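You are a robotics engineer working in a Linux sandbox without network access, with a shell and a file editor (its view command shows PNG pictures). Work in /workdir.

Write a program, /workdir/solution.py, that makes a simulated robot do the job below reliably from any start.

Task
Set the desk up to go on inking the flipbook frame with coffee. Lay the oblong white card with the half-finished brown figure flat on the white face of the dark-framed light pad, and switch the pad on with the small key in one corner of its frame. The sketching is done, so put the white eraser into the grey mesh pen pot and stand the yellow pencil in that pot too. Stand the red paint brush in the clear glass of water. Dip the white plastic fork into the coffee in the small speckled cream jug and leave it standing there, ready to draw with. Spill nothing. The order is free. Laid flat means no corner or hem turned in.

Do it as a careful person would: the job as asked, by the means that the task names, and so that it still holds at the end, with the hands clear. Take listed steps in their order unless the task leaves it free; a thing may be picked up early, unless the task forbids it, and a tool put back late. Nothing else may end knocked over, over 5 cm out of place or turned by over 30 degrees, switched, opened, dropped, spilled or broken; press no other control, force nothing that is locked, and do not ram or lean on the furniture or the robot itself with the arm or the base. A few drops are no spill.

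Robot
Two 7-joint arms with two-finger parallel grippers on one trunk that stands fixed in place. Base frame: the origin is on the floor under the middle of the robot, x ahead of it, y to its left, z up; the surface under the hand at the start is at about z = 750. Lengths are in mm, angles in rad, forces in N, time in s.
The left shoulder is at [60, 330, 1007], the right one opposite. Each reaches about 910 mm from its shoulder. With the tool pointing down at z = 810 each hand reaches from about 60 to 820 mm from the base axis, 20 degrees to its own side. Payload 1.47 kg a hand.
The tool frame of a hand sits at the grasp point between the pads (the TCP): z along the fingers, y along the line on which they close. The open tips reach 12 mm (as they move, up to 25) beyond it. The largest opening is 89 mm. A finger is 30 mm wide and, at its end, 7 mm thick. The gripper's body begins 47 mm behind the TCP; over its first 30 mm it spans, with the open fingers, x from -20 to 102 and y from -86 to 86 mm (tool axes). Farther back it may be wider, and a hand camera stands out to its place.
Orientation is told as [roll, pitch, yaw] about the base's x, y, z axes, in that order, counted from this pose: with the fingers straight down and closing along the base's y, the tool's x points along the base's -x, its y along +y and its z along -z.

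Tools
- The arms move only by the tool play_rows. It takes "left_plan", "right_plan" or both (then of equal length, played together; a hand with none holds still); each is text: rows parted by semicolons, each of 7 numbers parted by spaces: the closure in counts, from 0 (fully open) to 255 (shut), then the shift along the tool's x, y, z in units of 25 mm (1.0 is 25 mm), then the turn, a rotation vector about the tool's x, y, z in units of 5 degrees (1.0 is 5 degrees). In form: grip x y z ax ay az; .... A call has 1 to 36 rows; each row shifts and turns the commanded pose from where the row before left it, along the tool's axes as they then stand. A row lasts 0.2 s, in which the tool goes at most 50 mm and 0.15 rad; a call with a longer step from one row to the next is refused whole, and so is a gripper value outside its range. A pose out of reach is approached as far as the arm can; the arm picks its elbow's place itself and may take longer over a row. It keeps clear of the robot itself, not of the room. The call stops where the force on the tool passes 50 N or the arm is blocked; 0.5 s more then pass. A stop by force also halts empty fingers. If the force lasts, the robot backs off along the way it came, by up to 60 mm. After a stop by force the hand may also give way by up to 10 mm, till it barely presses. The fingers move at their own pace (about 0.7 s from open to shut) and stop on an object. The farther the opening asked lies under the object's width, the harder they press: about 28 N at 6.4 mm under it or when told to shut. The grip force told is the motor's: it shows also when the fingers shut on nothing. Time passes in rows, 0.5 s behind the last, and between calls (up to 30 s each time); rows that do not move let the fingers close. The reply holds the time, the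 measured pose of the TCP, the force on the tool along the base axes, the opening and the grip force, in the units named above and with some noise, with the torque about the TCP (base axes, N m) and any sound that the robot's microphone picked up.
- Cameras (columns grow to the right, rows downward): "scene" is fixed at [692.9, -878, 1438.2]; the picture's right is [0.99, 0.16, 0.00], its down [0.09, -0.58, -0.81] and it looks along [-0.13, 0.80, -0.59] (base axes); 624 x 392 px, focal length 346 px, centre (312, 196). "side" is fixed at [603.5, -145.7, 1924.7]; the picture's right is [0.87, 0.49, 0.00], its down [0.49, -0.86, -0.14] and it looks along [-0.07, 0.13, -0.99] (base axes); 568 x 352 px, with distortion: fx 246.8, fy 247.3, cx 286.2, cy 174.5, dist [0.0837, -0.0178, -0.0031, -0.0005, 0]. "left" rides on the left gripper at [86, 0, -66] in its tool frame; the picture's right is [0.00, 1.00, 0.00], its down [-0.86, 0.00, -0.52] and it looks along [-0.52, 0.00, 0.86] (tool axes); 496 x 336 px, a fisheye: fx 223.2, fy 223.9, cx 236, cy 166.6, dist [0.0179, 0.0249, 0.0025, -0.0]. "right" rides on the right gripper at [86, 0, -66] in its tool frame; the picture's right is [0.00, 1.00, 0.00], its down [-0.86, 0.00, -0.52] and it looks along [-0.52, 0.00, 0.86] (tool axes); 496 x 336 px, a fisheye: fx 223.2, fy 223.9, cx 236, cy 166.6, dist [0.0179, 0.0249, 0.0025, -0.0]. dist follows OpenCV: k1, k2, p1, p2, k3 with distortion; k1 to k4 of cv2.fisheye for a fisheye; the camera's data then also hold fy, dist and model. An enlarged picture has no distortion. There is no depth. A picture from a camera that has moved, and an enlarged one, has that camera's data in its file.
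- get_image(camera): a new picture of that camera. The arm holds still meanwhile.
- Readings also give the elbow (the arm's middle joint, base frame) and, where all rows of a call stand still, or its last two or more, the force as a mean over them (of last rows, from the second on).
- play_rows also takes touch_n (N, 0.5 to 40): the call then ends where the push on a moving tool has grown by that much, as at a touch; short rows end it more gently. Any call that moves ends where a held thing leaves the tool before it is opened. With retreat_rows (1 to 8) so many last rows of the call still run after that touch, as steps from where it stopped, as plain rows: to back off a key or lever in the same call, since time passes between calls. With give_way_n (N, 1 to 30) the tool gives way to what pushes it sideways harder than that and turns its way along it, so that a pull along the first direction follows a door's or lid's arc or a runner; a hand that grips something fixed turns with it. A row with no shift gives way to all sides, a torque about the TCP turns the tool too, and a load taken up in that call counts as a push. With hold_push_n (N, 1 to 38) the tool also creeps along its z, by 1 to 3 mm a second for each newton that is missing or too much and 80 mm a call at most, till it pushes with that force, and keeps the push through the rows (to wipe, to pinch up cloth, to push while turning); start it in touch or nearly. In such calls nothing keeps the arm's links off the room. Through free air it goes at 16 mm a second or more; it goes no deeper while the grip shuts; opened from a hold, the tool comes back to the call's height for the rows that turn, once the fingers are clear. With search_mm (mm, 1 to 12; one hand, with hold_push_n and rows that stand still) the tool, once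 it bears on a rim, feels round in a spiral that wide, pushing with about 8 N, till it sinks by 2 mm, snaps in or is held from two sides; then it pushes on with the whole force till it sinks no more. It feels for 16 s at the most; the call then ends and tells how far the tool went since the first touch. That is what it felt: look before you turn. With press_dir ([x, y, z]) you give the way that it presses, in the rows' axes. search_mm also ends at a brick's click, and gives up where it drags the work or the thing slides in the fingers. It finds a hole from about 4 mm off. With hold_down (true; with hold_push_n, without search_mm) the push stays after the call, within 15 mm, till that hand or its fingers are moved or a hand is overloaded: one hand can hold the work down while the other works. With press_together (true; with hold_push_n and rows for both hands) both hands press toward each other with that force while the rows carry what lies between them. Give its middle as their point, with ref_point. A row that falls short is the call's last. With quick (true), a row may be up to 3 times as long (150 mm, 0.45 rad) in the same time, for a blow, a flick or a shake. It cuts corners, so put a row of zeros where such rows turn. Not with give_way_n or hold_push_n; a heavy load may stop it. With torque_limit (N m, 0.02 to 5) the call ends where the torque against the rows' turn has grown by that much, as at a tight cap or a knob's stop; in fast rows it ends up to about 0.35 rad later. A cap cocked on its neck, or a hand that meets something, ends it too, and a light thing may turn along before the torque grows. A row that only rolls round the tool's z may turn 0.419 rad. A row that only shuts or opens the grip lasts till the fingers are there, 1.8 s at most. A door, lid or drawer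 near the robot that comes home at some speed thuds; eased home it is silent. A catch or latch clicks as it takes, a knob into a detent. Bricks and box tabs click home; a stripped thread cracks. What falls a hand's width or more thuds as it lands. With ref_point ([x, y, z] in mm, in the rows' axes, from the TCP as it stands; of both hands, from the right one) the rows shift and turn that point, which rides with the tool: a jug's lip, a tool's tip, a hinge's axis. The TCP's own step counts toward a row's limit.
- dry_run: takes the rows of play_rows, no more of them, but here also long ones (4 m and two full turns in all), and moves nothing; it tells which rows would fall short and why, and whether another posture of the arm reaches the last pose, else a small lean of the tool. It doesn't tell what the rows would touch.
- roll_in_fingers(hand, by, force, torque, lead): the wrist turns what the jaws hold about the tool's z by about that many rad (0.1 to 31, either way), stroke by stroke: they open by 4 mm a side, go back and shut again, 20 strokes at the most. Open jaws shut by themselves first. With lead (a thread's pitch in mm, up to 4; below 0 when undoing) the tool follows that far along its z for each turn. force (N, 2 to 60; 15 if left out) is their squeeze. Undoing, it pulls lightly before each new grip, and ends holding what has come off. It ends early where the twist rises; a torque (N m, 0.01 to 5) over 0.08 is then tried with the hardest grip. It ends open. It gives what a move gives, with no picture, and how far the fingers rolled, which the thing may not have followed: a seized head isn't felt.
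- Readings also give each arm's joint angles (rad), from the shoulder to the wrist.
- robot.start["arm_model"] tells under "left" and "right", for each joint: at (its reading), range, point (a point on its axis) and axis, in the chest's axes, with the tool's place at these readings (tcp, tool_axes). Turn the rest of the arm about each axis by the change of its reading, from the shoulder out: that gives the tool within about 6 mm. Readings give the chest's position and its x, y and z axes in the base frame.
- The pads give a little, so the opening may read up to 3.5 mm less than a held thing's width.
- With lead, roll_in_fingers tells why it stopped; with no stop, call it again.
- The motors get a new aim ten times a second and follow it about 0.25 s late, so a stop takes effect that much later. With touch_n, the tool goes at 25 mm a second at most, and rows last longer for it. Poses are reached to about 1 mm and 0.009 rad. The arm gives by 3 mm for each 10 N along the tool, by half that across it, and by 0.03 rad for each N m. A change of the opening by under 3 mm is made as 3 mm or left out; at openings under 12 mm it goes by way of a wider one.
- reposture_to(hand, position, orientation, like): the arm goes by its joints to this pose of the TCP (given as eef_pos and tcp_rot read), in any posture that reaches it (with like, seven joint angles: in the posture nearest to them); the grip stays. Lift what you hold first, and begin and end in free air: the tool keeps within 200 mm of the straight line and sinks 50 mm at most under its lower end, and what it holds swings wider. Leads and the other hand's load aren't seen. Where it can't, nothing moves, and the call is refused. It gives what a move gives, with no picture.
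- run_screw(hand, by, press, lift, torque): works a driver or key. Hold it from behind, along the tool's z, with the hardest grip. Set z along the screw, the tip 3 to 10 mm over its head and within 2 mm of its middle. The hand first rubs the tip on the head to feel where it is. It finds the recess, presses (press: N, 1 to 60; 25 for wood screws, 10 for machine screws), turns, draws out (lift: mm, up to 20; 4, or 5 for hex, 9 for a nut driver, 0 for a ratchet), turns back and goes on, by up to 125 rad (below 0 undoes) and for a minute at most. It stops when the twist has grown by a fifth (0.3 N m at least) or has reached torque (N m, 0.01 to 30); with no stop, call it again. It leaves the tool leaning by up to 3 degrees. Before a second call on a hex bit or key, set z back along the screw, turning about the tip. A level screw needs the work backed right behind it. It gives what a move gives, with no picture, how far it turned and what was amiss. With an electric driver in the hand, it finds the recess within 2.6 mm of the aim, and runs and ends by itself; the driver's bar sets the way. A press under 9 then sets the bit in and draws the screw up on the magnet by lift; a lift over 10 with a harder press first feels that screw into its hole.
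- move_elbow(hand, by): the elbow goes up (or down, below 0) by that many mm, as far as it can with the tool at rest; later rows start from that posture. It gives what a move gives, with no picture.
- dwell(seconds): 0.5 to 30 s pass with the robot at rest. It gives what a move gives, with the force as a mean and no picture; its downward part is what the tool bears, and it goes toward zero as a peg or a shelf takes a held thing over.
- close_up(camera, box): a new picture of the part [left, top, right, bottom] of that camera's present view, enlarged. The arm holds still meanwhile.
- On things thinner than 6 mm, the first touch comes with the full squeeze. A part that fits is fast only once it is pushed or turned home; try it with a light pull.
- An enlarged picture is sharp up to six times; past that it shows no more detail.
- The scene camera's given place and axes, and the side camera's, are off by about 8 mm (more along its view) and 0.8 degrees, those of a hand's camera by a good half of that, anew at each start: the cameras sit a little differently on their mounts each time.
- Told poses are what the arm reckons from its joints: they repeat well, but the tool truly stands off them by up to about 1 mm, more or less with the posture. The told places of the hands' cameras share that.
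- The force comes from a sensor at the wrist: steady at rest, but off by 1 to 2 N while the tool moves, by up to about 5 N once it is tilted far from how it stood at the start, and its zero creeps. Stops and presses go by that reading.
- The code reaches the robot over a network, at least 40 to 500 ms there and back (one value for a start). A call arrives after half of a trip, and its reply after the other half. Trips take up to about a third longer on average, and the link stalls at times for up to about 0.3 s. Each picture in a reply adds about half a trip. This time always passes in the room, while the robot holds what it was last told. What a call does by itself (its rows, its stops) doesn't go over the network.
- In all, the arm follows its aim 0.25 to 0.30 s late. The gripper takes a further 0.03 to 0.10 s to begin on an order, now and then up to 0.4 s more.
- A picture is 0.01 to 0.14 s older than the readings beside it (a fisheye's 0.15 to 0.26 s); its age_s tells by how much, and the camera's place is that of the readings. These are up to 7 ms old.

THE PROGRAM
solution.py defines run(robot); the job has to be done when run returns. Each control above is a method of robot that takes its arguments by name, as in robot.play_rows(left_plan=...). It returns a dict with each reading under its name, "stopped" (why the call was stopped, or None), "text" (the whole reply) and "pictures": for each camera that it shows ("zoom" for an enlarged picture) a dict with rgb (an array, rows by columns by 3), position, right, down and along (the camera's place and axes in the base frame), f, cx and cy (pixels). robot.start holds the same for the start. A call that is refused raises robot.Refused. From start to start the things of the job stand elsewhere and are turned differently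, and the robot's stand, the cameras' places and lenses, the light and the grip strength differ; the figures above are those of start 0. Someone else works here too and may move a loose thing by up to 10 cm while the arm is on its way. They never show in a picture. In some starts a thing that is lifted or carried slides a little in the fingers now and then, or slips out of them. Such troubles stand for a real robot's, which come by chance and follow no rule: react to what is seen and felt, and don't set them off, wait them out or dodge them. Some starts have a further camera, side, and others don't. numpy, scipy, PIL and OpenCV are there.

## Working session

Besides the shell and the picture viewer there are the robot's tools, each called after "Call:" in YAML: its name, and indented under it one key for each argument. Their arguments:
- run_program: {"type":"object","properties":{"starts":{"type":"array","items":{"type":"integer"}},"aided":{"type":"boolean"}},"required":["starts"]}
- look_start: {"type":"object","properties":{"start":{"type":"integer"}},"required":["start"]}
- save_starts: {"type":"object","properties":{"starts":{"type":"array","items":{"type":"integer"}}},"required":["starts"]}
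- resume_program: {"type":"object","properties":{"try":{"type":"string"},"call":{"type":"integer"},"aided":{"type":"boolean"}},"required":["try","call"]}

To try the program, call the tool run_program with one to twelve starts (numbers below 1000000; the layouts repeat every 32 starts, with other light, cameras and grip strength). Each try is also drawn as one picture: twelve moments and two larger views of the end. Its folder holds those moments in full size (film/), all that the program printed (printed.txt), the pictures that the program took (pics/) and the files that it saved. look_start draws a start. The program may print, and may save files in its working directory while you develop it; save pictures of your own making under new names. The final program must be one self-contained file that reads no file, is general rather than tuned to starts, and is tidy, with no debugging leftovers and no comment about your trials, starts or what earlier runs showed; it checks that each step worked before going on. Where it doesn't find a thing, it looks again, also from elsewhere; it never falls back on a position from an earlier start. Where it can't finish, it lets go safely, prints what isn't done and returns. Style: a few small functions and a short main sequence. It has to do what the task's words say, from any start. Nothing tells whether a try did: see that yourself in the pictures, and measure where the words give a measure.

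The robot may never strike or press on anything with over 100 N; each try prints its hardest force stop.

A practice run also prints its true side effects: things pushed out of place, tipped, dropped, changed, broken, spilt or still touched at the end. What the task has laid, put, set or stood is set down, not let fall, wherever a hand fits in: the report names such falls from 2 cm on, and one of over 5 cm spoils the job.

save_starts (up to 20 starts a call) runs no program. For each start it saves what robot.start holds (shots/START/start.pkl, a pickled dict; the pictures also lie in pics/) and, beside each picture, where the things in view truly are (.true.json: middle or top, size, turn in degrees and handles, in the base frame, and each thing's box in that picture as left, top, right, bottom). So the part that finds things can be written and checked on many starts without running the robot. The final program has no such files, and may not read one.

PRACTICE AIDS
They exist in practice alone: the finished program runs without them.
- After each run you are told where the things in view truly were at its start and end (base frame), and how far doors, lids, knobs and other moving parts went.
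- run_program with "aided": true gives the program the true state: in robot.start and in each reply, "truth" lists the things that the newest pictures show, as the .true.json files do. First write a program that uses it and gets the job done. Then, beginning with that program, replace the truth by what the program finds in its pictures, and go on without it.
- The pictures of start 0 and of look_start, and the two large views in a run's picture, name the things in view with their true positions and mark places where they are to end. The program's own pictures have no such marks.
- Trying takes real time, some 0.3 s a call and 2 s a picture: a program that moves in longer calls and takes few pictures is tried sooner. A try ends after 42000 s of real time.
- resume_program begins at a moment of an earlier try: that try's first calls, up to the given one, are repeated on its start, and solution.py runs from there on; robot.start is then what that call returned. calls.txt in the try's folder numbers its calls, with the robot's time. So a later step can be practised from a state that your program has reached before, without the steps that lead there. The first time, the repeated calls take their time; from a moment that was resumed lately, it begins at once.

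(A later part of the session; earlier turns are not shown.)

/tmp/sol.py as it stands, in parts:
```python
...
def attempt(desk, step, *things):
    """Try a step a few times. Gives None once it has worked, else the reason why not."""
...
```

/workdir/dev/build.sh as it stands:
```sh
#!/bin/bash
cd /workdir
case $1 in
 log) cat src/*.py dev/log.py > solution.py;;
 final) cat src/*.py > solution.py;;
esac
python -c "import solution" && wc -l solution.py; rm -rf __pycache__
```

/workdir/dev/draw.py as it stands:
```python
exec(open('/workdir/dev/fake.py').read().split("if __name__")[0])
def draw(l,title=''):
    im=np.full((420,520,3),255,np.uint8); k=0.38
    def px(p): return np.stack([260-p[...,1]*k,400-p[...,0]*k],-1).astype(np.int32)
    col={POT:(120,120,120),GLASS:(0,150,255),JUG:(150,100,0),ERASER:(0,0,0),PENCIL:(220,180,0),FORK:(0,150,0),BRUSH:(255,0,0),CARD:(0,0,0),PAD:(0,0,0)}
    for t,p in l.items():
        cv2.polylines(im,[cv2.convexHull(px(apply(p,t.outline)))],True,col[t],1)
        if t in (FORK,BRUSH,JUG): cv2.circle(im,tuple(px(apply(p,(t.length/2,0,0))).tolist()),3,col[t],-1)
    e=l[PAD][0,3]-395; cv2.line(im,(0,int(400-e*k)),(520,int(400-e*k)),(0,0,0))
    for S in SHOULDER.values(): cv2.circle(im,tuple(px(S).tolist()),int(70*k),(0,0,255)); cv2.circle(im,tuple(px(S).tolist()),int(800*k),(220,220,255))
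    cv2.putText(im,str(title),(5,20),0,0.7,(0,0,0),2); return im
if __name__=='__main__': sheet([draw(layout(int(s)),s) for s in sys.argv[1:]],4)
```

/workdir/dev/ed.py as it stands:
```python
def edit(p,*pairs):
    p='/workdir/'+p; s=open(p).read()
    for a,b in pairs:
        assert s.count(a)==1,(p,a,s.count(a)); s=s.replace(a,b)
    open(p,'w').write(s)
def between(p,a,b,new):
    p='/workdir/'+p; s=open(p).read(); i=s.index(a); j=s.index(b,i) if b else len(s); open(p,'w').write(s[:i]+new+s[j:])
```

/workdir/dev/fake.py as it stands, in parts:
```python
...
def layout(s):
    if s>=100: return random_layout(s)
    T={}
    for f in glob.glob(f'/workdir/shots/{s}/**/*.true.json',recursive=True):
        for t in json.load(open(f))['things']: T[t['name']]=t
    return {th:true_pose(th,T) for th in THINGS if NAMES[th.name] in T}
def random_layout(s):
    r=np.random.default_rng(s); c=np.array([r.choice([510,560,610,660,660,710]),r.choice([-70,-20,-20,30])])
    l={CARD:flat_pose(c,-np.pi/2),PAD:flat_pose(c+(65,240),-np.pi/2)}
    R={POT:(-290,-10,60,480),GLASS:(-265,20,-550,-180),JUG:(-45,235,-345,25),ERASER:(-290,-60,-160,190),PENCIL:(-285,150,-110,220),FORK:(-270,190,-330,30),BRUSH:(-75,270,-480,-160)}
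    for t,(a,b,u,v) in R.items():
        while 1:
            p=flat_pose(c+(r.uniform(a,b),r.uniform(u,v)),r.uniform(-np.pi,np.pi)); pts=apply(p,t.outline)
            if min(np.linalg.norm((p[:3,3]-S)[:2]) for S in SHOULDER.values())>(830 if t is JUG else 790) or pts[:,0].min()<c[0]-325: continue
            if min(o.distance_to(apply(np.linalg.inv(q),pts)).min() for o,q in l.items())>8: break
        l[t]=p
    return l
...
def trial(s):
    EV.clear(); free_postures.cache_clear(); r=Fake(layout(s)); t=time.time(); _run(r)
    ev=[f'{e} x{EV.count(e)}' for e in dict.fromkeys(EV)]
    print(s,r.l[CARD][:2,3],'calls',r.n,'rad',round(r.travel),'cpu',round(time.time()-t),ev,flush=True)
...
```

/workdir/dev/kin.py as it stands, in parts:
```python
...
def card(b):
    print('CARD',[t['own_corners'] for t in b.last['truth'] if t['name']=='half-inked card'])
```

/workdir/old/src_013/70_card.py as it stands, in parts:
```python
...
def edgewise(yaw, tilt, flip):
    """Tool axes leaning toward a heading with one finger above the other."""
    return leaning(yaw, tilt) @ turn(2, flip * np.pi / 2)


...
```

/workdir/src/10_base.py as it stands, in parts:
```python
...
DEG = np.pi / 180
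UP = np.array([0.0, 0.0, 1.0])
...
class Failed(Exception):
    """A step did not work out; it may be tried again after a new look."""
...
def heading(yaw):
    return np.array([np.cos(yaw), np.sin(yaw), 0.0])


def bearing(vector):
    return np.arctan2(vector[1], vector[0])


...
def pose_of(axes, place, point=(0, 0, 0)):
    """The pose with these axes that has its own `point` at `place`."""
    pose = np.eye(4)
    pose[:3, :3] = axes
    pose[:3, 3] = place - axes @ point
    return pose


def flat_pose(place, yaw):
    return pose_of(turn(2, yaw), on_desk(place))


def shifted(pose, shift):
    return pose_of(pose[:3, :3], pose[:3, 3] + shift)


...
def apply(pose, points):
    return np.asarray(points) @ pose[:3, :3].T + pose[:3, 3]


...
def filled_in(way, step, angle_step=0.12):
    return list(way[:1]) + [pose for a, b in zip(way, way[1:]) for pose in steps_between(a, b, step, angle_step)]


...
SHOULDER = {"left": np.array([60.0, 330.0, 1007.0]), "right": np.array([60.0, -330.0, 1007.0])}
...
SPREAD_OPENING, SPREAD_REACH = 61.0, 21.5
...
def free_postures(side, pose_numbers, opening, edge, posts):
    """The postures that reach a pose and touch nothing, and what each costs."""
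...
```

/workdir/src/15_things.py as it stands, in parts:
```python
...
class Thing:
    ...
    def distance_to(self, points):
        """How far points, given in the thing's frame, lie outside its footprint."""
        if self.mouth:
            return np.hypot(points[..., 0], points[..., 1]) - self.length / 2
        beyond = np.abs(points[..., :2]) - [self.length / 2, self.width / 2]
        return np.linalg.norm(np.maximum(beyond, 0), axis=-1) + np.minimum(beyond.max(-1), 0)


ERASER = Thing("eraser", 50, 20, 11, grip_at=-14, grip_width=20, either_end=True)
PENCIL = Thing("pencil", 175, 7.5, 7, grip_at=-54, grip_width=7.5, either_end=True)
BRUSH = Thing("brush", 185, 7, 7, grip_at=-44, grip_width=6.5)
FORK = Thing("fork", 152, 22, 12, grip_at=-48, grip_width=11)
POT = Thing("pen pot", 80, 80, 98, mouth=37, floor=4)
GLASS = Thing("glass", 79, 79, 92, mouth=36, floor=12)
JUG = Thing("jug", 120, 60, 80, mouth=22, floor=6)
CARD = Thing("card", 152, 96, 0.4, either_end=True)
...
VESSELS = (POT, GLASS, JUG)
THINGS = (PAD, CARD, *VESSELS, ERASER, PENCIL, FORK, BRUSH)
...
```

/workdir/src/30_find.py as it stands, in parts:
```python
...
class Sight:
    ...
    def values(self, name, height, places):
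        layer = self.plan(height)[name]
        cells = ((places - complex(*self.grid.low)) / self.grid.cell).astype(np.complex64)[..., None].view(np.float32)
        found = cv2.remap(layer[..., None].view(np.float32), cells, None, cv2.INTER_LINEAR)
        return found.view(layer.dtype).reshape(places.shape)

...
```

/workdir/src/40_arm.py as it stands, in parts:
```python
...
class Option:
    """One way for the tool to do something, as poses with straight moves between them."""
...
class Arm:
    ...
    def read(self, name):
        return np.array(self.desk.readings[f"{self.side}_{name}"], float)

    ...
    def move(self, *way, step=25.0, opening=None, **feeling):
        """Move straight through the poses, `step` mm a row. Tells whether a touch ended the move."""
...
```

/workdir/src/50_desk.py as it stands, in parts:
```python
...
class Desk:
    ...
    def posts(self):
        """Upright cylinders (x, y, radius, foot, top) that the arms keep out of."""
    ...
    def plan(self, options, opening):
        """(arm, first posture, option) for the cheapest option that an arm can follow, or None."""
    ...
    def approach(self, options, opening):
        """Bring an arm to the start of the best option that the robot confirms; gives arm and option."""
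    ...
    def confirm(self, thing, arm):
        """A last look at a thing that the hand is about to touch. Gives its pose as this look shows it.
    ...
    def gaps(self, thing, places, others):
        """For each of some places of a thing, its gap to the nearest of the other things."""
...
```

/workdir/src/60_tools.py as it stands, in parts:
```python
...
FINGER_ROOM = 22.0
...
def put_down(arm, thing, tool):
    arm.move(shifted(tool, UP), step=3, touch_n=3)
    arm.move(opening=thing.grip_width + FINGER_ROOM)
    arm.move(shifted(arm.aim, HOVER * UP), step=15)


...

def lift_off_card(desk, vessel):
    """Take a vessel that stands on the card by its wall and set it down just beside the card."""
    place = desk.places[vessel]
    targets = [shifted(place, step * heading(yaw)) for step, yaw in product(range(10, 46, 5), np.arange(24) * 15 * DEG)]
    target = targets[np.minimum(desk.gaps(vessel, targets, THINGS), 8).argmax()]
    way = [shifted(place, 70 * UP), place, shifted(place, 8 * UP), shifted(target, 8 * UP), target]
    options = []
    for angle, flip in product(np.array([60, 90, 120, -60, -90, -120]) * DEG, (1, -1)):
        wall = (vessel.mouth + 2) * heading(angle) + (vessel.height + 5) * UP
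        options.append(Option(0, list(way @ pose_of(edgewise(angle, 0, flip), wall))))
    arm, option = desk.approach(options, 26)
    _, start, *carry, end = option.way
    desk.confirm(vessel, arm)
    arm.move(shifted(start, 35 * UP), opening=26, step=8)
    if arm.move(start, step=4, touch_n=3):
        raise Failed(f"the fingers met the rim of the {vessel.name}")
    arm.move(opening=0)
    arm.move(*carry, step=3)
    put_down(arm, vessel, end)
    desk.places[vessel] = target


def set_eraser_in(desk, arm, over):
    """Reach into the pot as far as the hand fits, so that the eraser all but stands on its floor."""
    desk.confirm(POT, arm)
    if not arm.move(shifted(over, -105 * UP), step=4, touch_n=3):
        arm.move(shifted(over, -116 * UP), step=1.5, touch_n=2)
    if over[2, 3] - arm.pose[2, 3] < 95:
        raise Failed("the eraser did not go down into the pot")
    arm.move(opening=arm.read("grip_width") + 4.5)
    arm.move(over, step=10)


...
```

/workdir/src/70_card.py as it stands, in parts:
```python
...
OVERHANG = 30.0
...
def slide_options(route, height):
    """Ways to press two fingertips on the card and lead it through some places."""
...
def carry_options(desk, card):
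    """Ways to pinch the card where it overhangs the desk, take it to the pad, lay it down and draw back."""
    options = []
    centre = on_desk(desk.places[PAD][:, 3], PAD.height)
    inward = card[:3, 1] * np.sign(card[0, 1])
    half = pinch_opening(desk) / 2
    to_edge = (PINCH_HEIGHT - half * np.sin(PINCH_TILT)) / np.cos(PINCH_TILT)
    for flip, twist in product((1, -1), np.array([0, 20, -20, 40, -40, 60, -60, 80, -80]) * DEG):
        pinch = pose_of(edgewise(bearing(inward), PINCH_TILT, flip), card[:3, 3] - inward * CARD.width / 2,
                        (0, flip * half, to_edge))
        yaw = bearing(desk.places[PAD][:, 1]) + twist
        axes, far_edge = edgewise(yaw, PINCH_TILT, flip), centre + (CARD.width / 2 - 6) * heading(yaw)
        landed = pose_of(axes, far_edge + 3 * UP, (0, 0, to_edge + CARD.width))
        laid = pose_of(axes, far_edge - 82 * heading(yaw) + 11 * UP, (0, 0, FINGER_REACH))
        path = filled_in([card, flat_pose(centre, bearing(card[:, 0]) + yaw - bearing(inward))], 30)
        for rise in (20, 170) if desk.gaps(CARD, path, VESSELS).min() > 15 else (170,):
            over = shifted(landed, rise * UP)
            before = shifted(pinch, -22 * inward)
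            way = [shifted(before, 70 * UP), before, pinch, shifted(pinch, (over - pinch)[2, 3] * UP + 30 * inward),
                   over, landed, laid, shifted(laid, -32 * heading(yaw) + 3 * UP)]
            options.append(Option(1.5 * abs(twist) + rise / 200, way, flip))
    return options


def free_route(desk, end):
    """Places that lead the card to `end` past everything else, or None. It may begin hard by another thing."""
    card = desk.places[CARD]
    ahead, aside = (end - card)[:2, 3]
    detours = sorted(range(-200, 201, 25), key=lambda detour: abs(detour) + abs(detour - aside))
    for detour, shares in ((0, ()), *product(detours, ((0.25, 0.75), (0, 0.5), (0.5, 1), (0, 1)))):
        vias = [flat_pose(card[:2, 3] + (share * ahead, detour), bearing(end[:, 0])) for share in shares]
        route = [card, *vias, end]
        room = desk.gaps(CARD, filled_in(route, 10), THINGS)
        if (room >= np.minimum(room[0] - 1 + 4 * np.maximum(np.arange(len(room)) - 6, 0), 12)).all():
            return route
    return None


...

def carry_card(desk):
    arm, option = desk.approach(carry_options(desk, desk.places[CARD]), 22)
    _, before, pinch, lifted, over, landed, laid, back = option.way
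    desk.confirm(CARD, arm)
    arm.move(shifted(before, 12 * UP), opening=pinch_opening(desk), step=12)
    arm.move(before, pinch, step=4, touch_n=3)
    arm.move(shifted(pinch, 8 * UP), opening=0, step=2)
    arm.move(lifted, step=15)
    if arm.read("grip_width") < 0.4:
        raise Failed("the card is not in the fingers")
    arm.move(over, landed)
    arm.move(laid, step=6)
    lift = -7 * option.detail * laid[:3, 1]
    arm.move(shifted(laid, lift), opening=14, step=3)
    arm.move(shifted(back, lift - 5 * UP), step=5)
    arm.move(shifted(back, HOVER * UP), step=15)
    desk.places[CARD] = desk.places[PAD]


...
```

View /workdir/view/a.png

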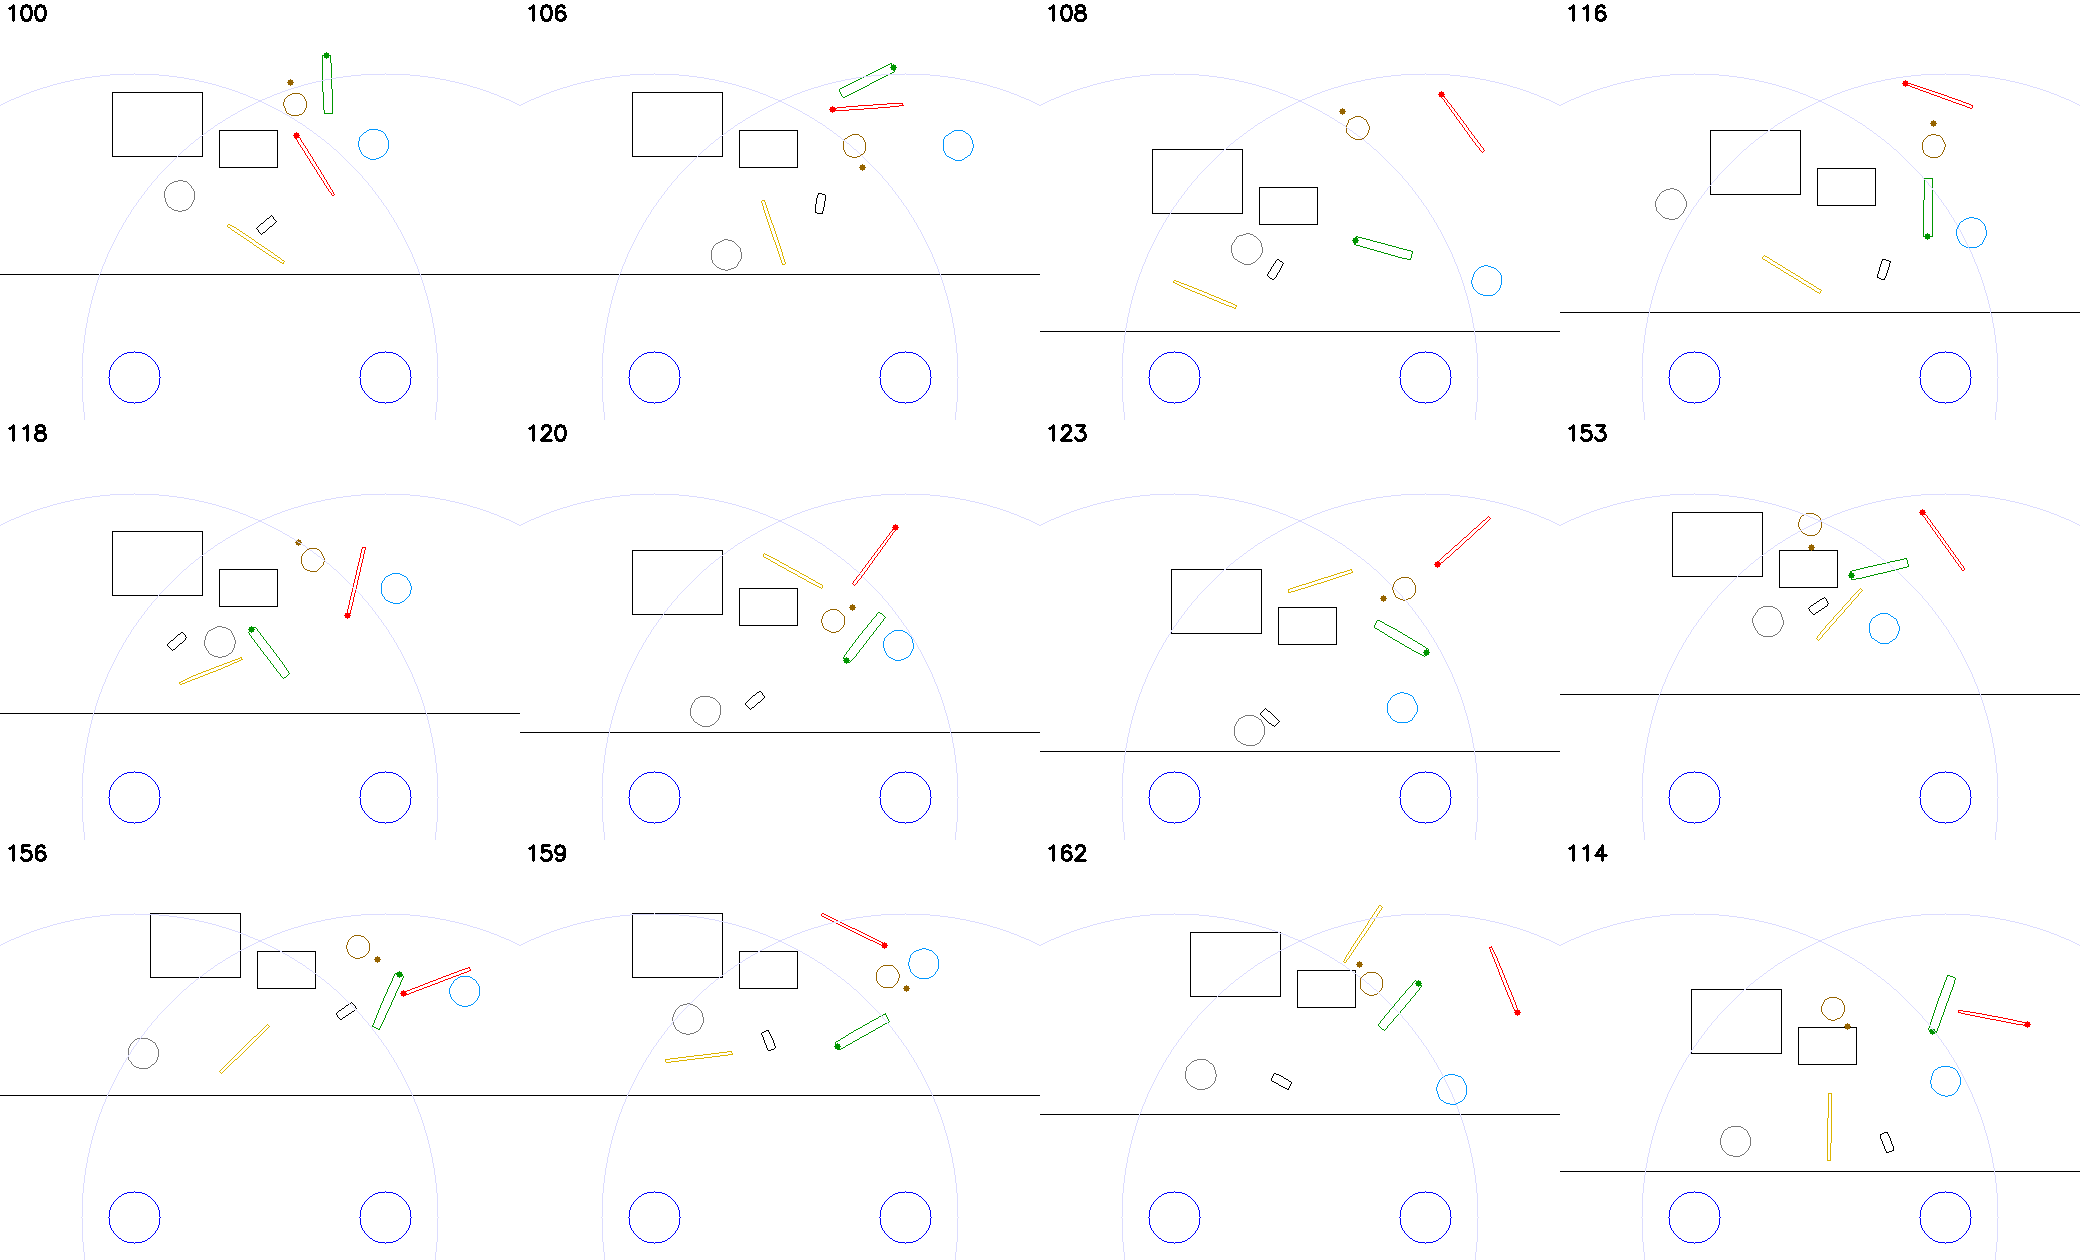

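```bash
cd /workdir && cat > /tmp/t.py <<'E'
exec(open('/workdir/dev/fake.py').read().split("if __name__")[0])
for s in range(20):
    l=layout(s); o=[]
    for t in (ERASER,PENCIL,FORK,BRUSH,CARD):
        g=[(round(v.distance_to(apply(np.linalg.inv(l[v])@l[t],t.outline)).min()+(30 if v is JUG else 0)),v.name[0]) for v in VESSELS]
        o.append(f"{t.name} {min(g)} r{min(np.linalg.norm((l[t][:3,3]-S)[:2]) for S in SHOULDER.values()):.0f}")
    print(s,o)
E
python /tmp/t.py; python dev/draw.py 0 1 2 3 4 5 6 7 8 9 10 11 12 13 14 15 16 17 18 19
```

```text
0 ["eraser (356, 'g') r429", "pencil (298, 'p') r433", "fork (106, 'j') r595", "brush (37, 'g') r646", "card (111, 'j') r675"]
1 ["eraser (128, 'p') r437", "pencil (190, 'j') r516", "fork (176, 'j') r397", "brush (74, 'j') r702", "card (148, 'j') r675"]
2 ["eraser (55, 'p') r591", "pencil (171, 'p') r562", "fork (115, 'j') r790", "brush (58, 'j') r600", "card (115, 'p') r654"]
3 ["eraser (63, 'g') r405", "pencil (115, 'p') r525", "fork (158, 'g') r473", "brush (60, 'j') r656", "card (182, 'g') r675"]
4 ["eraser (150, 'j') r621", "pencil (180, 'p') r413", "fork (231, 'g') r391", "brush (244, 'g') r651", "card (20, 'j') r720"]
5 ["eraser (180, 'p') r516", "pencil (143, 'j') r727", "fork (138, 'j') r359", "brush (142, 'j') r701", "card (52, 'j') r654"]
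6 ["eraser (208, 'p') r374", "pencil (314, 'j') r791", "fork (247, 'g') r552", "brush (152, 'j') r701", "card (286, 'j') r675"]
7 ["eraser (196, 'j') r532", "pencil (338, 'p') r379", "fork (106, 'g') r490", "brush (174, 'j') r770", "card (70, 'j') r675"]
8 ["eraser (330, 'j') r481", "pencil (282, 'j') r376", "fork (112, 'j') r575", "brush (255, 'g') r711", "card (68, 'j') r654"]
9 ["eraser (232, 'j') r645", "pencil (160, 'p') r477", "fork (138, 'j') r507", "brush (88, 'j') r732", "card (78, 'j') r720"]
10 ["eraser (237, 'p') r431", "pencil (249, 'g') r446", "fork (146, 'g') r338", "brush (61, 'g') r581", "card (56, 'j') r654"]
11 ["eraser (122, 'g') r613", "pencil (183, 'j') r624", "fork (99, 'g') r523", "brush (108, 'g') r741", "card (63, 'j') r700"]
12 ["eraser (175, 'p') r471", "pencil (178, 'j') r712", "fork (98, 'j') r500", "brush (105, 'j') r637", "card (129, 'j') r588"]
13 ["eraser (106, 'p') r498", "pencil (127, 'g') r413", "fork (153, 'p') r741", "brush (70, 'j') r635", "card (-18, 'p') r631"]
14 ["eraser (289, 'p') r381", "pencil (156, 'p') r378", "fork (103, 'j') r589", "brush (174, 'j') r720", "card (176, 'j') r541"]
15 ["eraser (130, 'p') r386", "pencil (218, 'g') r571", "fork (83, 'g') r353", "brush (176, 'j') r745", "card (192, 'p') r632"]
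16 ["eraser (259, 'j') r458", "pencil (161, 'j') r617", "fork (119, 'j') r568", "brush (80, 'j') r594", "card (25, 'j') r720"]
17 ["eraser (173, 'j') r619", "pencil (135, 'j') r561", "fork (197, 'g') r360", "brush (30, 'g') r531", "card (53, 'j') r675"]
18 ["eraser (183, 'g') r343", "pencil (62, 'p') r491", "fork (43, 'g') r466", "brush (135, 'g') r750", "card (24, 'j') r654"]
19 ["eraser (183, 'j') r539", "pencil (207, 'j') r500", "fork (124, 'g') r326", "brush (138, 'g') r628", "card (41, 'j') r608"]
```

View /workdir/view/a.png

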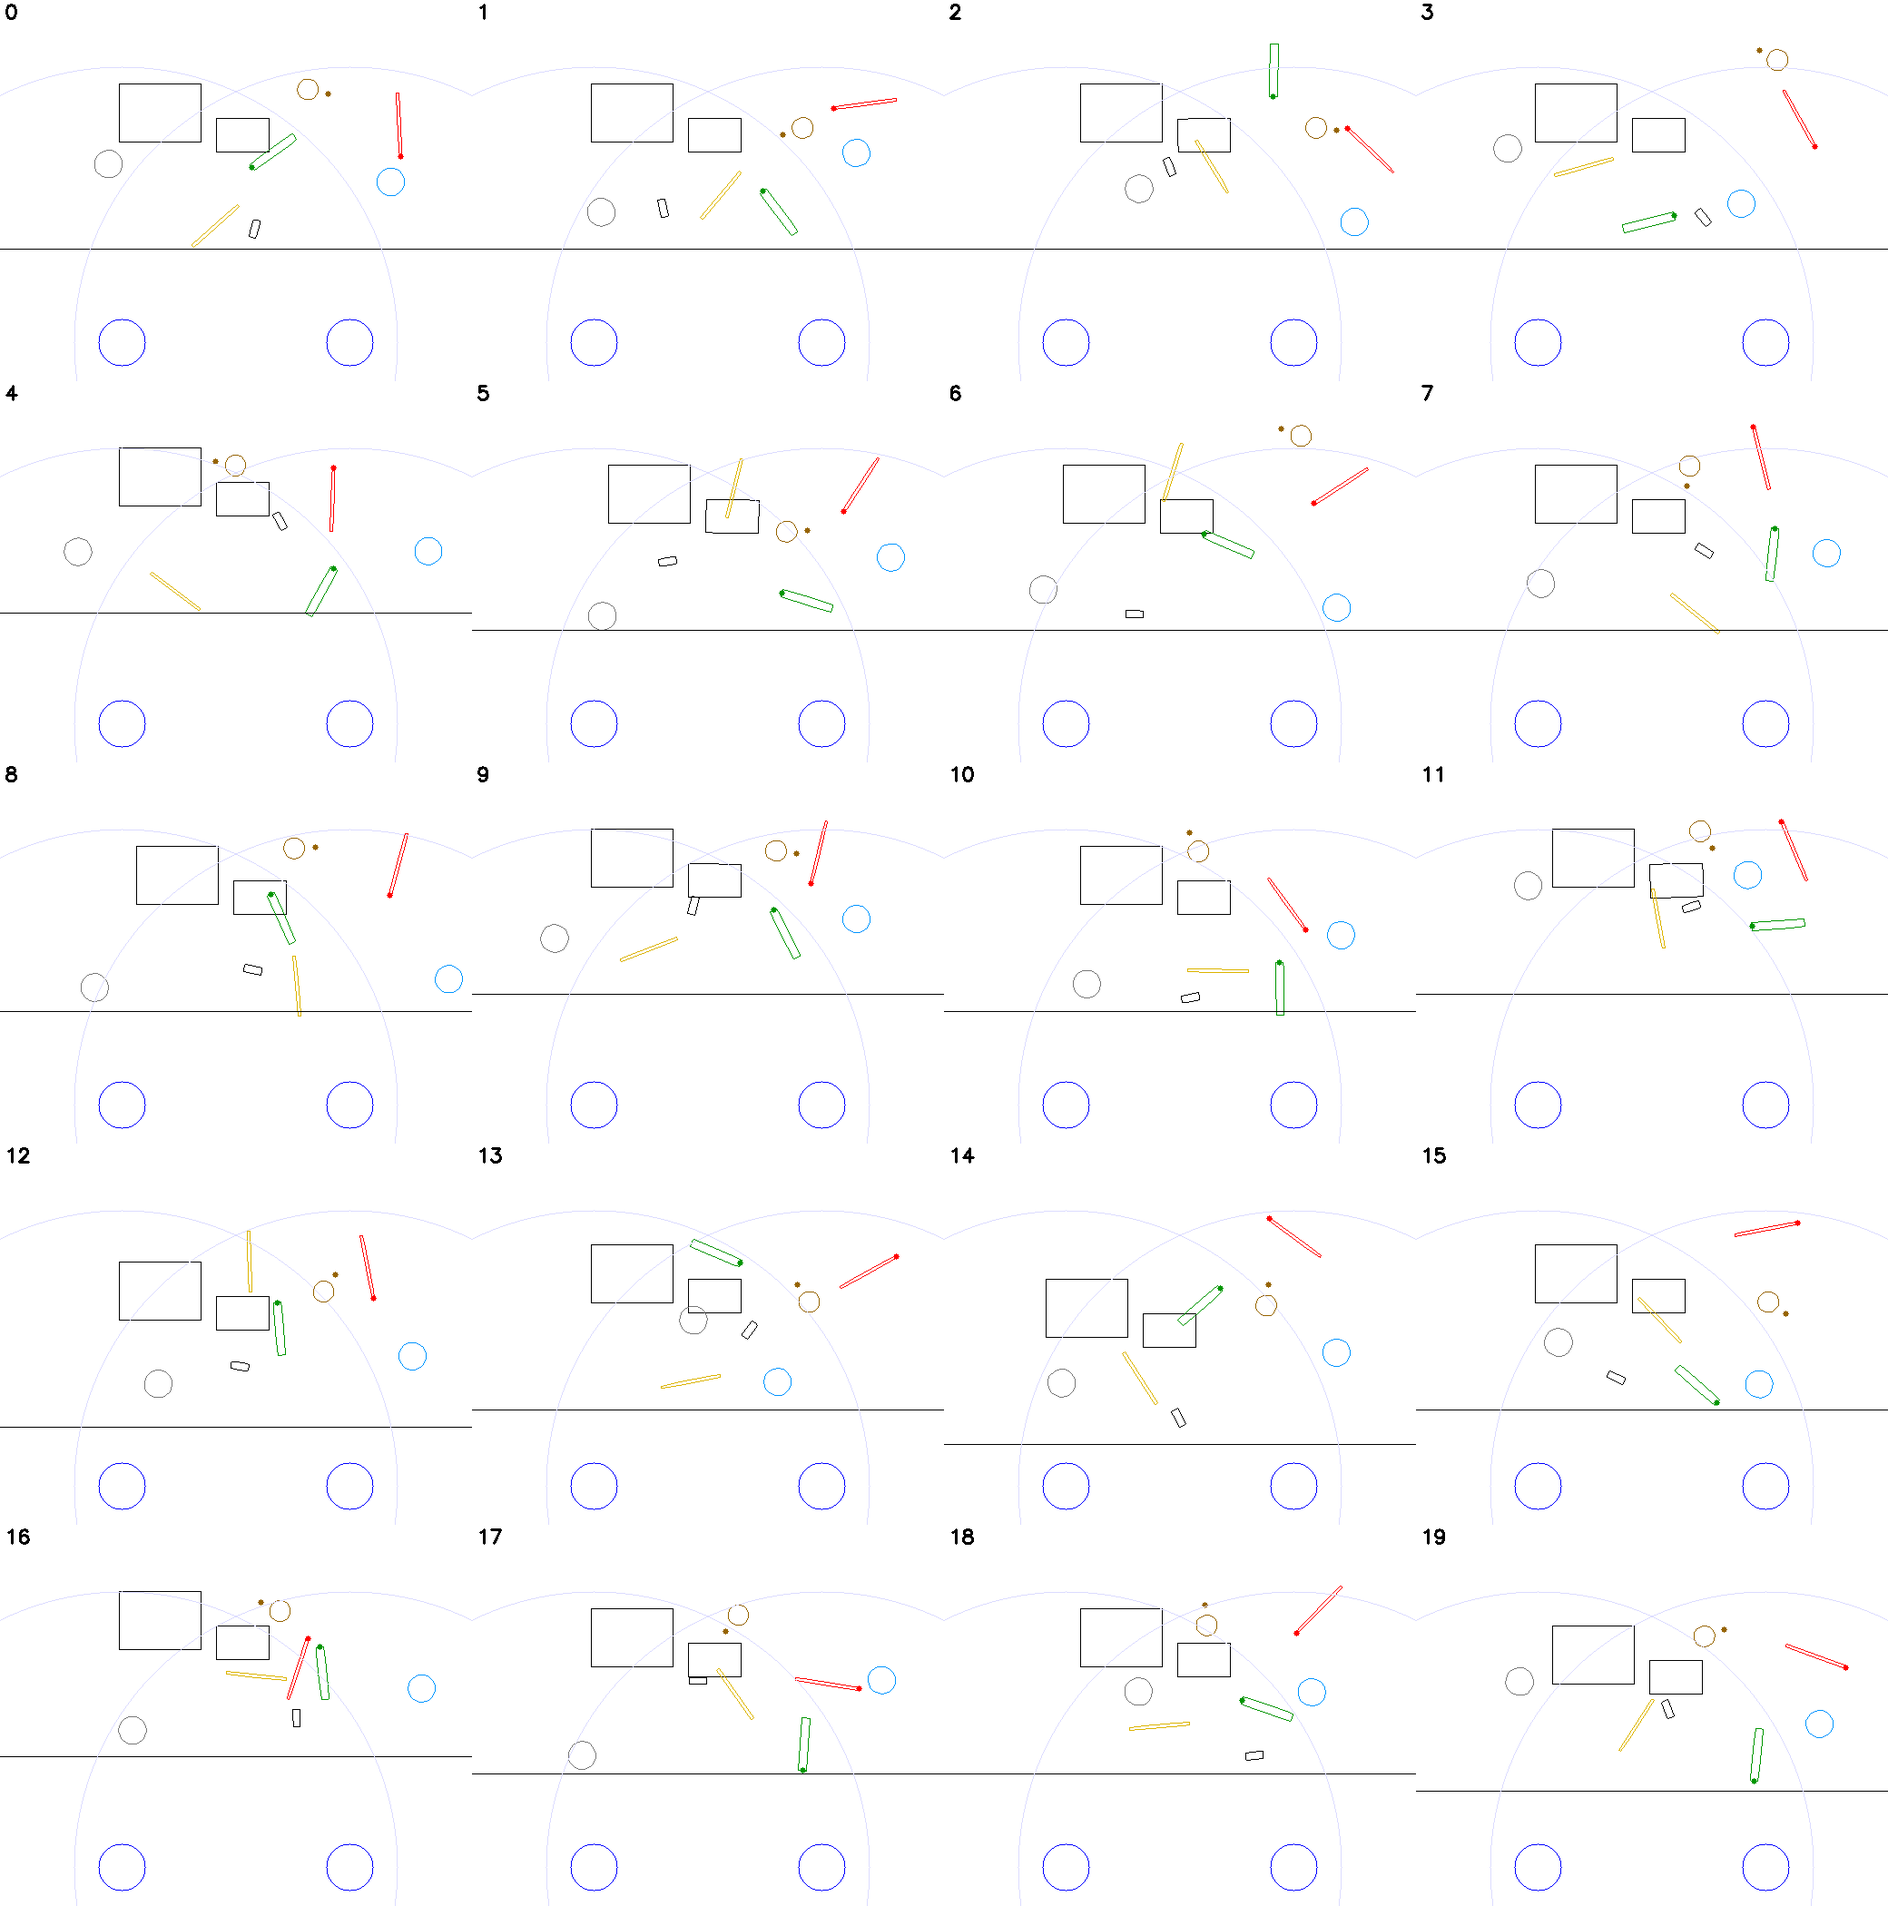

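```bash
cd /workdir && cat > /tmp/e.py <<'E'
exec(open('/workdir/dev/ed.py').read())
edit('dev/fake.py',("if min(o.distance_to(apply(np.linalg.inv(q),pts)).min() for o,q in l.items())>8: break",
 "if min(o.distance_to(apply(np.linalg.inv(q),pts)).min()-25*(o in (POT,GLASS)) for o,q in l.items() if t.mouth or o is not CARD)>8: break"))
edit('src/70_card.py',
("""            way = [shifted(before, 70 * UP), before, pinch, shifted(pinch, (over - pinch)[2, 3] * UP + 30 * inward),
                   over, landed, laid, shifted(laid, -32 * heading(yaw) + 3 * UP)]
""","""            way = [shifted(before, 150 * UP + 70 * inward), shifted(before, 70 * UP), before, pinch,
                   shifted(pinch, (over - pinch)[2, 3] * UP + 30 * inward),
                   over, landed, laid, shifted(laid, -32 * heading(yaw) + 3 * UP)]
"""),
("""    _, before, pinch, lifted, over, landed, laid, back = option.way
""","""    _, hover, before, pinch, lifted, over, landed, laid, back = option.way
    arm.move(hover)
"""))
between('src/60_tools.py','def lift_off_card','def set_eraser_in','''def lift_off_card(desk, vessel):
    """Take a vessel that stands on the card by its wall and set it down just beside the card."""
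    place, options = desk.places[vessel], []
    shifts = [step * heading(yaw) for step, yaw in product(range(10, 41, 5), np.arange(24) * 15 * DEG)]
    shift = shifts[np.minimum(desk.gaps(vessel, [shifted(place, shift) for shift in shifts], THINGS), 8).argmax()]
    for angle, flip in product(np.array([60, 90, 120, -60, -90, -120]) * DEG, (1, -1)):
        over = place @ pose_of(edgewise(angle, 0, flip), (vessel.mouth + 2) * heading(angle) + (vessel.height + 35) * UP)
        options.append(Option(0, [shifted(over, 40 * UP), over, shifted(over, shift)]))
    arm, option = desk.approach(options, FINGER_ROOM)
    grip = shifted(option.way[1], -30 * UP)
    desk.confirm(vessel, arm)
    arm.move(option.way[1], opening=FINGER_ROOM, step=8)
    if arm.move(grip, step=4, touch_n=3):
        raise Failed(f"the fingers met the rim of the {vessel.name}")
    arm.move(opening=0)
    arm.move(shifted(grip, 8 * UP), shifted(grip, shift + 8 * UP), step=3)
    put_down(arm, vessel, shifted(grip, shift - 2 * UP))
    desk.places[vessel] = shifted(place, shift)


''')
E
python /tmp/e.py; export OMP_NUM_THREADS=1 OPENBLAS_NUM_THREADS=1; python dev/fake.py 13 15; dev/build.sh log
```

```text
Not done: laying the card on the pad (there is no free way to slide the card to the desk's edge).
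13 [610. -20.] calls 153 rad 88 cpu 24 ['lift_ pen pot x1', 'bring fork x1', "F:['attempt', 'work_through', 'run', 'trial']there is no free way to slide  x10"]
14 [510.  30.] calls 141 rad 76 cpu 4 []
1430 solution.py
```

```bash
cd /workdir && cat > /tmp/t.py <<'E'
exec(open('/workdir/dev/fake.py').read().split("if __name__")[0])
def ways_to_edge(desk):
    card = desk.places[CARD]; print({t.name:p[:2,3] for t,p in desk.places.items()})
    for aside in sorted(range(-400, 401, 25), key=abs):
        end = flat_pose((desk.edge + CARD.width / 2 - OVERHANG, card[1, 3] + aside), np.sign(card[1, 0]) * np.pi / 2)
        route = desk.gaps(CARD, [end], THINGS)[0] > 12 and free_route(desk, end)
        if route: print(aside,[r[:2,3] for r in route], bool(desk.plan(slide_options(route, 0), SPREAD_OPENING)),bool(desk.plan(slide_options(route[:1], 0), SPREAD_OPENING)), bool(desk.plan(carry_options(desk, end), 22)))
    sys.exit()
trial(int(sys.argv[1]))
E
python /tmp/t.py 13
```

```text
{'light pad': array([675., 220.]), 'card': array([610., -20.]), 'pen pot': array([512. ,  49.8]), 'glass': array([ 361., -202.]), 'jug': array([ 593.6, -293.4]), 'eraser': array([ 512., -121.]), 'pencil': array([363.,  50.]), 'fork': array([ 670., -195.]), 'brush': array([ 680., -465.])}
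50 [array([610., -20.]), array([610., -95.]), array([454., -95.]), array([298.,  30.])] False True True
75 [array([610., -20.]), array([610., -95.]), array([454., -95.]), array([298.,  55.])] False True True
100 [array([610., -20.]), array([610., -95.]), array([454., -95.]), array([298.,  80.])] False True True
```

```bash
cd /workdir && cat > /tmp/t.py <<'E'
exec(open('/workdir/dev/fake.py').read().split("if __name__")[0])
def why(desk,options,opening):
    for o in options:
        print(round(o.penalty,2),[[len(free_postures(a.side,tuple(p.flat),opening,desk.edge,desk.posts())[0]) for p in filled_in(o.way,70,.3)] for a in desk.arms])
def ways_to_edge(desk):
    card = desk.places[CARD]
    end = flat_pose((desk.edge + CARD.width / 2 - OVERHANG, card[1, 3] + 75), np.sign(card[1, 0]) * np.pi / 2)
    why(desk,slide_options(free_route(desk,end),0),SPREAD_OPENING)
    sys.exit()
trial(int(sys.argv[1]))
E
python /tmp/t.py 13
```

```text
0.21 [[64, 0, 59, 53, 67, 77, 85, 164, 0, 0, 214, 196], [71, 0, 75, 80, 131, 150, 129, 177, 0, 0, 190, 191]]
1.21 [[0, 0, 0, 60, 0, 0, 0, 0, 0, 0, 226, 210], [0, 0, 0, 74, 0, 0, 0, 0, 0, 0, 182, 177]]
1.21 [[57, 58, 53, 37, 60, 71, 0, 0, 174, 0, 205, 196], [75, 77, 80, 85, 130, 111, 0, 0, 191, 0, 199, 195]]
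0.21 [[0, 0, 54, 53, 64, 71, 79, 164, 190, 212, 229, 216], [0, 0, 51, 54, 131, 148, 137, 177, 192, 201, 201, 200]]
1.21 [[0, 0, 0, 53, 0, 0, 0, 0, 0, 212, 233, 223], [0, 0, 0, 51, 0, 0, 0, 0, 0, 191, 182, 177]]
1.21 [[0, 54, 53, 37, 60, 71, 0, 0, 183, 203, 226, 218], [0, 51, 55, 61, 128, 133, 0, 0, 195, 210, 215, 209]]
0.63 [[0, 0, 0, 2, 25, 64, 0, 159, 0, 0, 241, 200], [0, 0, 0, 110, 80, 84, 0, 121, 0, 0, 192, 182]]
1.63 [[0, 0, 0, 0, 0, 0, 0, 0, 0, 0, 265, 202], [0, 0, 0, 0, 0, 0, 0, 0, 0, 0, 175, 164]]
1.63 [[74, 0, 2, 60, 48, 0, 0, 0, 161, 212, 228, 205], [136, 0, 114, 95, 76, 0, 0, 0, 164, 220, 211, 206]]
0.63 [[0, 0, 0, 2, 25, 64, 0, 167, 220, 244, 265, 219], [0, 0, 0, 112, 104, 108, 0, 129, 230, 222, 191, 180]]
1.63 [[0, 0, 0, 0, 0, 0, 0, 0, 235, 255, 276, 220], [0, 0, 0, 0, 0, 0, 0, 0, 225, 206, 175, 165]]
1.63 [[0, 0, 0, 60, 45, 0, 0, 0, 173, 224, 240, 216], [0, 0, 114, 117, 100, 0, 0, 0, 178, 240, 215, 206]]
1.12 [[0, 0, 0, 0, 30, 0, 0, 0, 259, 275, 297, 237], [0, 0, 0, 67, 82, 0, 0, 0, 279, 221, 149, 143]]
2.12 [[0, 0, 0, 0, 0, 0, 173, 0, 0, 310, 351, 226], [0, 0, 0, 0, 0, 0, 172, 0, 0, 183, 127, 127]]
2.12 [[0, 0, 0, 0, 0, 0, 0, 0, 170, 228, 248, 216], [0, 0, 66, 86, 0, 0, 0, 0, 227, 266, 184, 179]]
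1.12 [[0, 0, 0, 0, 30, 0, 0, 0, 259, 277, 308, 237], [0, 0, 0, 92, 104, 0, 0, 0, 297, 222, 146, 142]]
2.12 [[0, 0, 0, 0, 0, 0, 183, 207, 299, 334, 365, 241], [0, 0, 0, 0, 0, 0, 190, 193, 250, 183, 123, 127]]
2.12 [[0, 0, 0, 0, 0, 0, 0, 0, 170, 229, 250, 218], [0, 0, 90, 110, 0, 0, 0, 0, 235, 266, 183, 180]]
0.52 [[0, 0, 0, 0, 0, 56, 66, 0, 0, 0, 145, 0], [35, 38, 46, 51, 71, 84, 127, 0, 0, 0, 132, 0]]
1.52 [[25, 40, 0, 0, 47, 0, 0, 0, 0, 0, 149, 0], [0, 0, 41, 44, 66, 0, 0, 0, 0, 0, 123, 0]]
1.52 [[0, 0, 0, 0, 0, 48, 61, 72, 0, 134, 141, 0], [44, 42, 50, 56, 78, 108, 138, 129, 0, 118, 133, 0]]
0.52 [[0, 0, 0, 0, 0, 57, 62, 0, 0, 0, 127, 183], [0, 0, 30, 31, 47, 60, 125, 0, 0, 0, 130, 170]]
1.52 [[0, 0, 0, 0, 46, 0, 0, 0, 0, 0, 127, 203], [0, 0, 0, 30, 42, 0, 0, 0, 0, 0, 124, 146]]
1.52 [[0, 0, 0, 0, 0, 47, 0, 0, 0, 122, 129, 179], [31, 30, 29, 32, 54, 97, 0, 0, 0, 102, 127, 176]]
1.05 [[0, 0, 0, 0, 0, 0, 51, 0, 0, 0, 0, 0], [0, 0, 0, 0, 41, 69, 87, 0, 0, 0, 0, 0]]
2.05 [[0, 0, 0, 0, 0, 0, 0, 0, 0, 0, 0, 0], [0, 0, 0, 0, 39, 0, 0, 0, 0, 0, 0, 0]]
2.05 [[0, 0, 0, 0, 0, 0, 0, 55, 0, 0, 0, 0], [0, 0, 0, 0, 52, 75, 94, 107, 0, 0, 0, 0]]
1.05 [[0, 0, 0, 0, 0, 0, 50, 0, 0, 0, 0, 154], [0, 0, 0, 0, 25, 45, 63, 0, 0, 0, 0, 119]]
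2.05 [[0, 0, 0, 0, 0, 0, 0, 0, 0, 0, 0, 175], [0, 0, 0, 0, 29, 0, 0, 0, 0, 0, 0, 70]]
2.05 [[0, 0, 0, 0, 0, 0, 0, 54, 0, 0, 0, 141], [0, 0, 0, 0, 29, 51, 0, 83, 0, 0, 0, 136]]
```

```bash
cd /workdir && cat > /tmp/e.py <<'E'
exec(open('/workdir/dev/ed.py').read())
between('src/70_card.py','def free_route','def carry_card','''def free_route(desk, end, margin):
    """Places that lead the card to `end` past everything else, or None. It may begin hard by another thing."""
    card = desk.places[CARD]
    ahead, aside = (end - card)[:2, 3]
    detours = sorted(range(-200, 201, 20), key=lambda detour: abs(detour) + abs(detour - aside))
    for detour, shares in ((0, ()), *product(detours, ((0.25, 0.75), (0, 0.5), (0, 0.75), (0.5, 1), (0, 1)))):
        vias = [flat_pose(card[:2, 3] + (share * ahead, detour), bearing(end[:, 0])) for share in shares]
        route = [card, *vias, end]
        room = desk.gaps(CARD, filled_in(route, 10), THINGS)
        if (room >= np.minimum(room[0] - 1 + 4 * np.maximum(np.arange(len(room)) - 6, 0), margin)).all():
            return route
    return None


def ways_to_edge(desk):
    """Ways to slide the card, in one go or two, until it overhangs the desk's edge where it can be pinched."""
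    card = desk.places[CARD]
    for aside, margin in product(sorted(range(-400, 401, 25), key=abs), (35, 10)):
        end = flat_pose((desk.edge + CARD.width / 2 - OVERHANG, card[1, 3] + aside), np.sign(card[1, 0]) * np.pi / 2)
        route = desk.gaps(CARD, [end], THINGS)[0] > margin and free_route(desk, end, margin)
        if route and desk.plan(carry_options(desk, end), FINGER_ROOM):
            for halt in range(len(route) - 1, 0, -1):
                first, second = slide_options(route[:halt + 1], 0), slide_options(route[halt:], 0)
                if desk.plan(first, SPREAD_OPENING) and desk.plan(second, SPREAD_OPENING):
                    return first
    raise Failed("there is no free way to slide the card to the desk's edge")


''')
edit('src/70_card.py',("desk.places[CARD]), 22)","desk.places[CARD]), FINGER_ROOM)"))
edit('dev/fake.py',("EV=[]\n","EV=[]\ndef attempt(desk,step,*t):\n    try: return step(desk,*t)\n    except Failed as e: return str(e)\n"))
E
python /tmp/e.py; export OMP_NUM_THREADS=1 OPENBLAS_NUM_THREADS=1; python dev/fake.py 13 15; dev/build.sh log;  (timeout 500 python dev/fake.py 100 150 > /tmp/f1.txt 2>&1 &) ; timeout 500 python dev/fake.py 150 200 > /tmp/f2.txt 2>&1; sleep 5; cat /tmp/f1.txt /tmp/f2.txt | grep -c calls;  cat /tmp/f1.txt /tmp/f2.txt | grep -E "F:|Not done|Error" | cut -c1-230
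```

```text
13 [610. -20.] calls 173 rad 93 cpu 7 ['lift_ pen pot x1', 'bring fork x1']
14 [510.  30.] calls 141 rad 77 cpu 4 []
1433 solution.py
90
Not done: putting the brush into the glass (no arm can get there).
106 [660.  30.] calls 143 rad 80 cpu 5 ['bring brush x2', 'rake_ brush x2', "F:['bring_within_reach', 'stow', 'attempt', 'work_through']no arm can get there x2", 'bring fork x2', 'rake_ fork x1']
Not done: putting the eraser into the pen pot (no arm can get there).
108 [510.  30.] calls 153 rad 92 cpu 13 ['bring eraser x2', 'rake_ eraser x2', "F:['bring_within_reach', 'stow', 'attempt', 'work_through']no arm can get there x2"]
Not done: putting the brush into the glass (no arm can get there).
116 [560. -70.] calls 131 rad 69 cpu 6 ['bring brush x2', 'rake_ brush x2', "F:['bring_within_reach', 'stow', 'attempt', 'work_through']no arm can get there x2"]
Not done: putting the brush into the glass (no arm can get there).
136 [710. -70.] calls 134 rad 78 cpu 5 ['bring brush x2', 'rake_ brush x2', "F:['bring_within_reach', 'stow', 'attempt', 'work_through']no arm can get there x2"]
Not done: putting the fork into the jug (no arm can get there).
138 [660. -20.] calls 143 rad 75 cpu 81 ['bring brush x1', 'bring fork x3', 'rake_ fork x3', "F:['bring_within_reach', 'stow', 'attempt', 'work_through']no arm can get there x2"]
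Not done: putting the fork into the jug (no arm can get there).
157 [510. -20.] calls 119 rad 63 cpu 36 ['bring fork x2', 'rake_ fork x2', "F:['bring_within_reach', 'stow', 'attempt', 'work_through']no arm can get there x2"]
Not done: laying the card on the pad (there is no free way to slide the card to the desk's edge).
159 [710.  30.] calls 131 rad 62 cpu 11 ['bring fork x1', "F:['attempt', 'work_through', 'run', 'trial']there is no free way to slide  x2"]
Not done: putting the pencil into the pen pot (no arm can get there).
Not done: laying the card on the pad (there is no free way to slide the card to the desk's edge).
162 [660. -70.] calls 98 rad 59 cpu 27 ['bring pencil x2', 'rake_ pencil x2', "F:['bring_within_reach', 'stow', 'attempt', 'work_through']no arm can get there x2", 'bring brush x1', "F:['attempt', 'work_through', 'run', 'trial']th
Not done: putting the brush into the glass (no arm can get there).
171 [660. -70.] calls 124 rad 69 cpu 5 ['bring brush x2', 'rake_ brush x2', "F:['bring_within_reach', 'stow', 'attempt', 'work_through']no arm can get there x2"]
Not done: putting the fork into the jug (no arm can get there).
179 [710.  30.] calls 112 rad 60 cpu 4 ['bring fork x2', 'rake_ fork x2', "F:['bring_within_reach', 'stow', 'attempt', 'work_through']no arm can get there x2"]
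Not done: putting the brush into the glass (no arm can get there).
182 [660. -70.] calls 138 rad 76 cpu 7 ['bring eraser x1', 'bring brush x2', 'rake_ brush x2', "F:['bring_within_reach', 'stow', 'attempt', 'work_through']no arm can get there x2"]
Not done: laying the card on the pad (there is no free way to slide the card to the desk's edge).
199 [610. -20.] calls 192 rad 107 cpu 29 ['bring eraser x1', 'bring brush x1', 'rake_ brush x1', 'bring fork x1', "F:['attempt', 'work_through', 'run', 'trial']there is no free way to slide  x2"]
```

```bash
cd /workdir && pkill -f fake.py; python dev/draw.py 106 108 116 136 138 157 159 162 171 179 182 199
```

```text
(no output)
```

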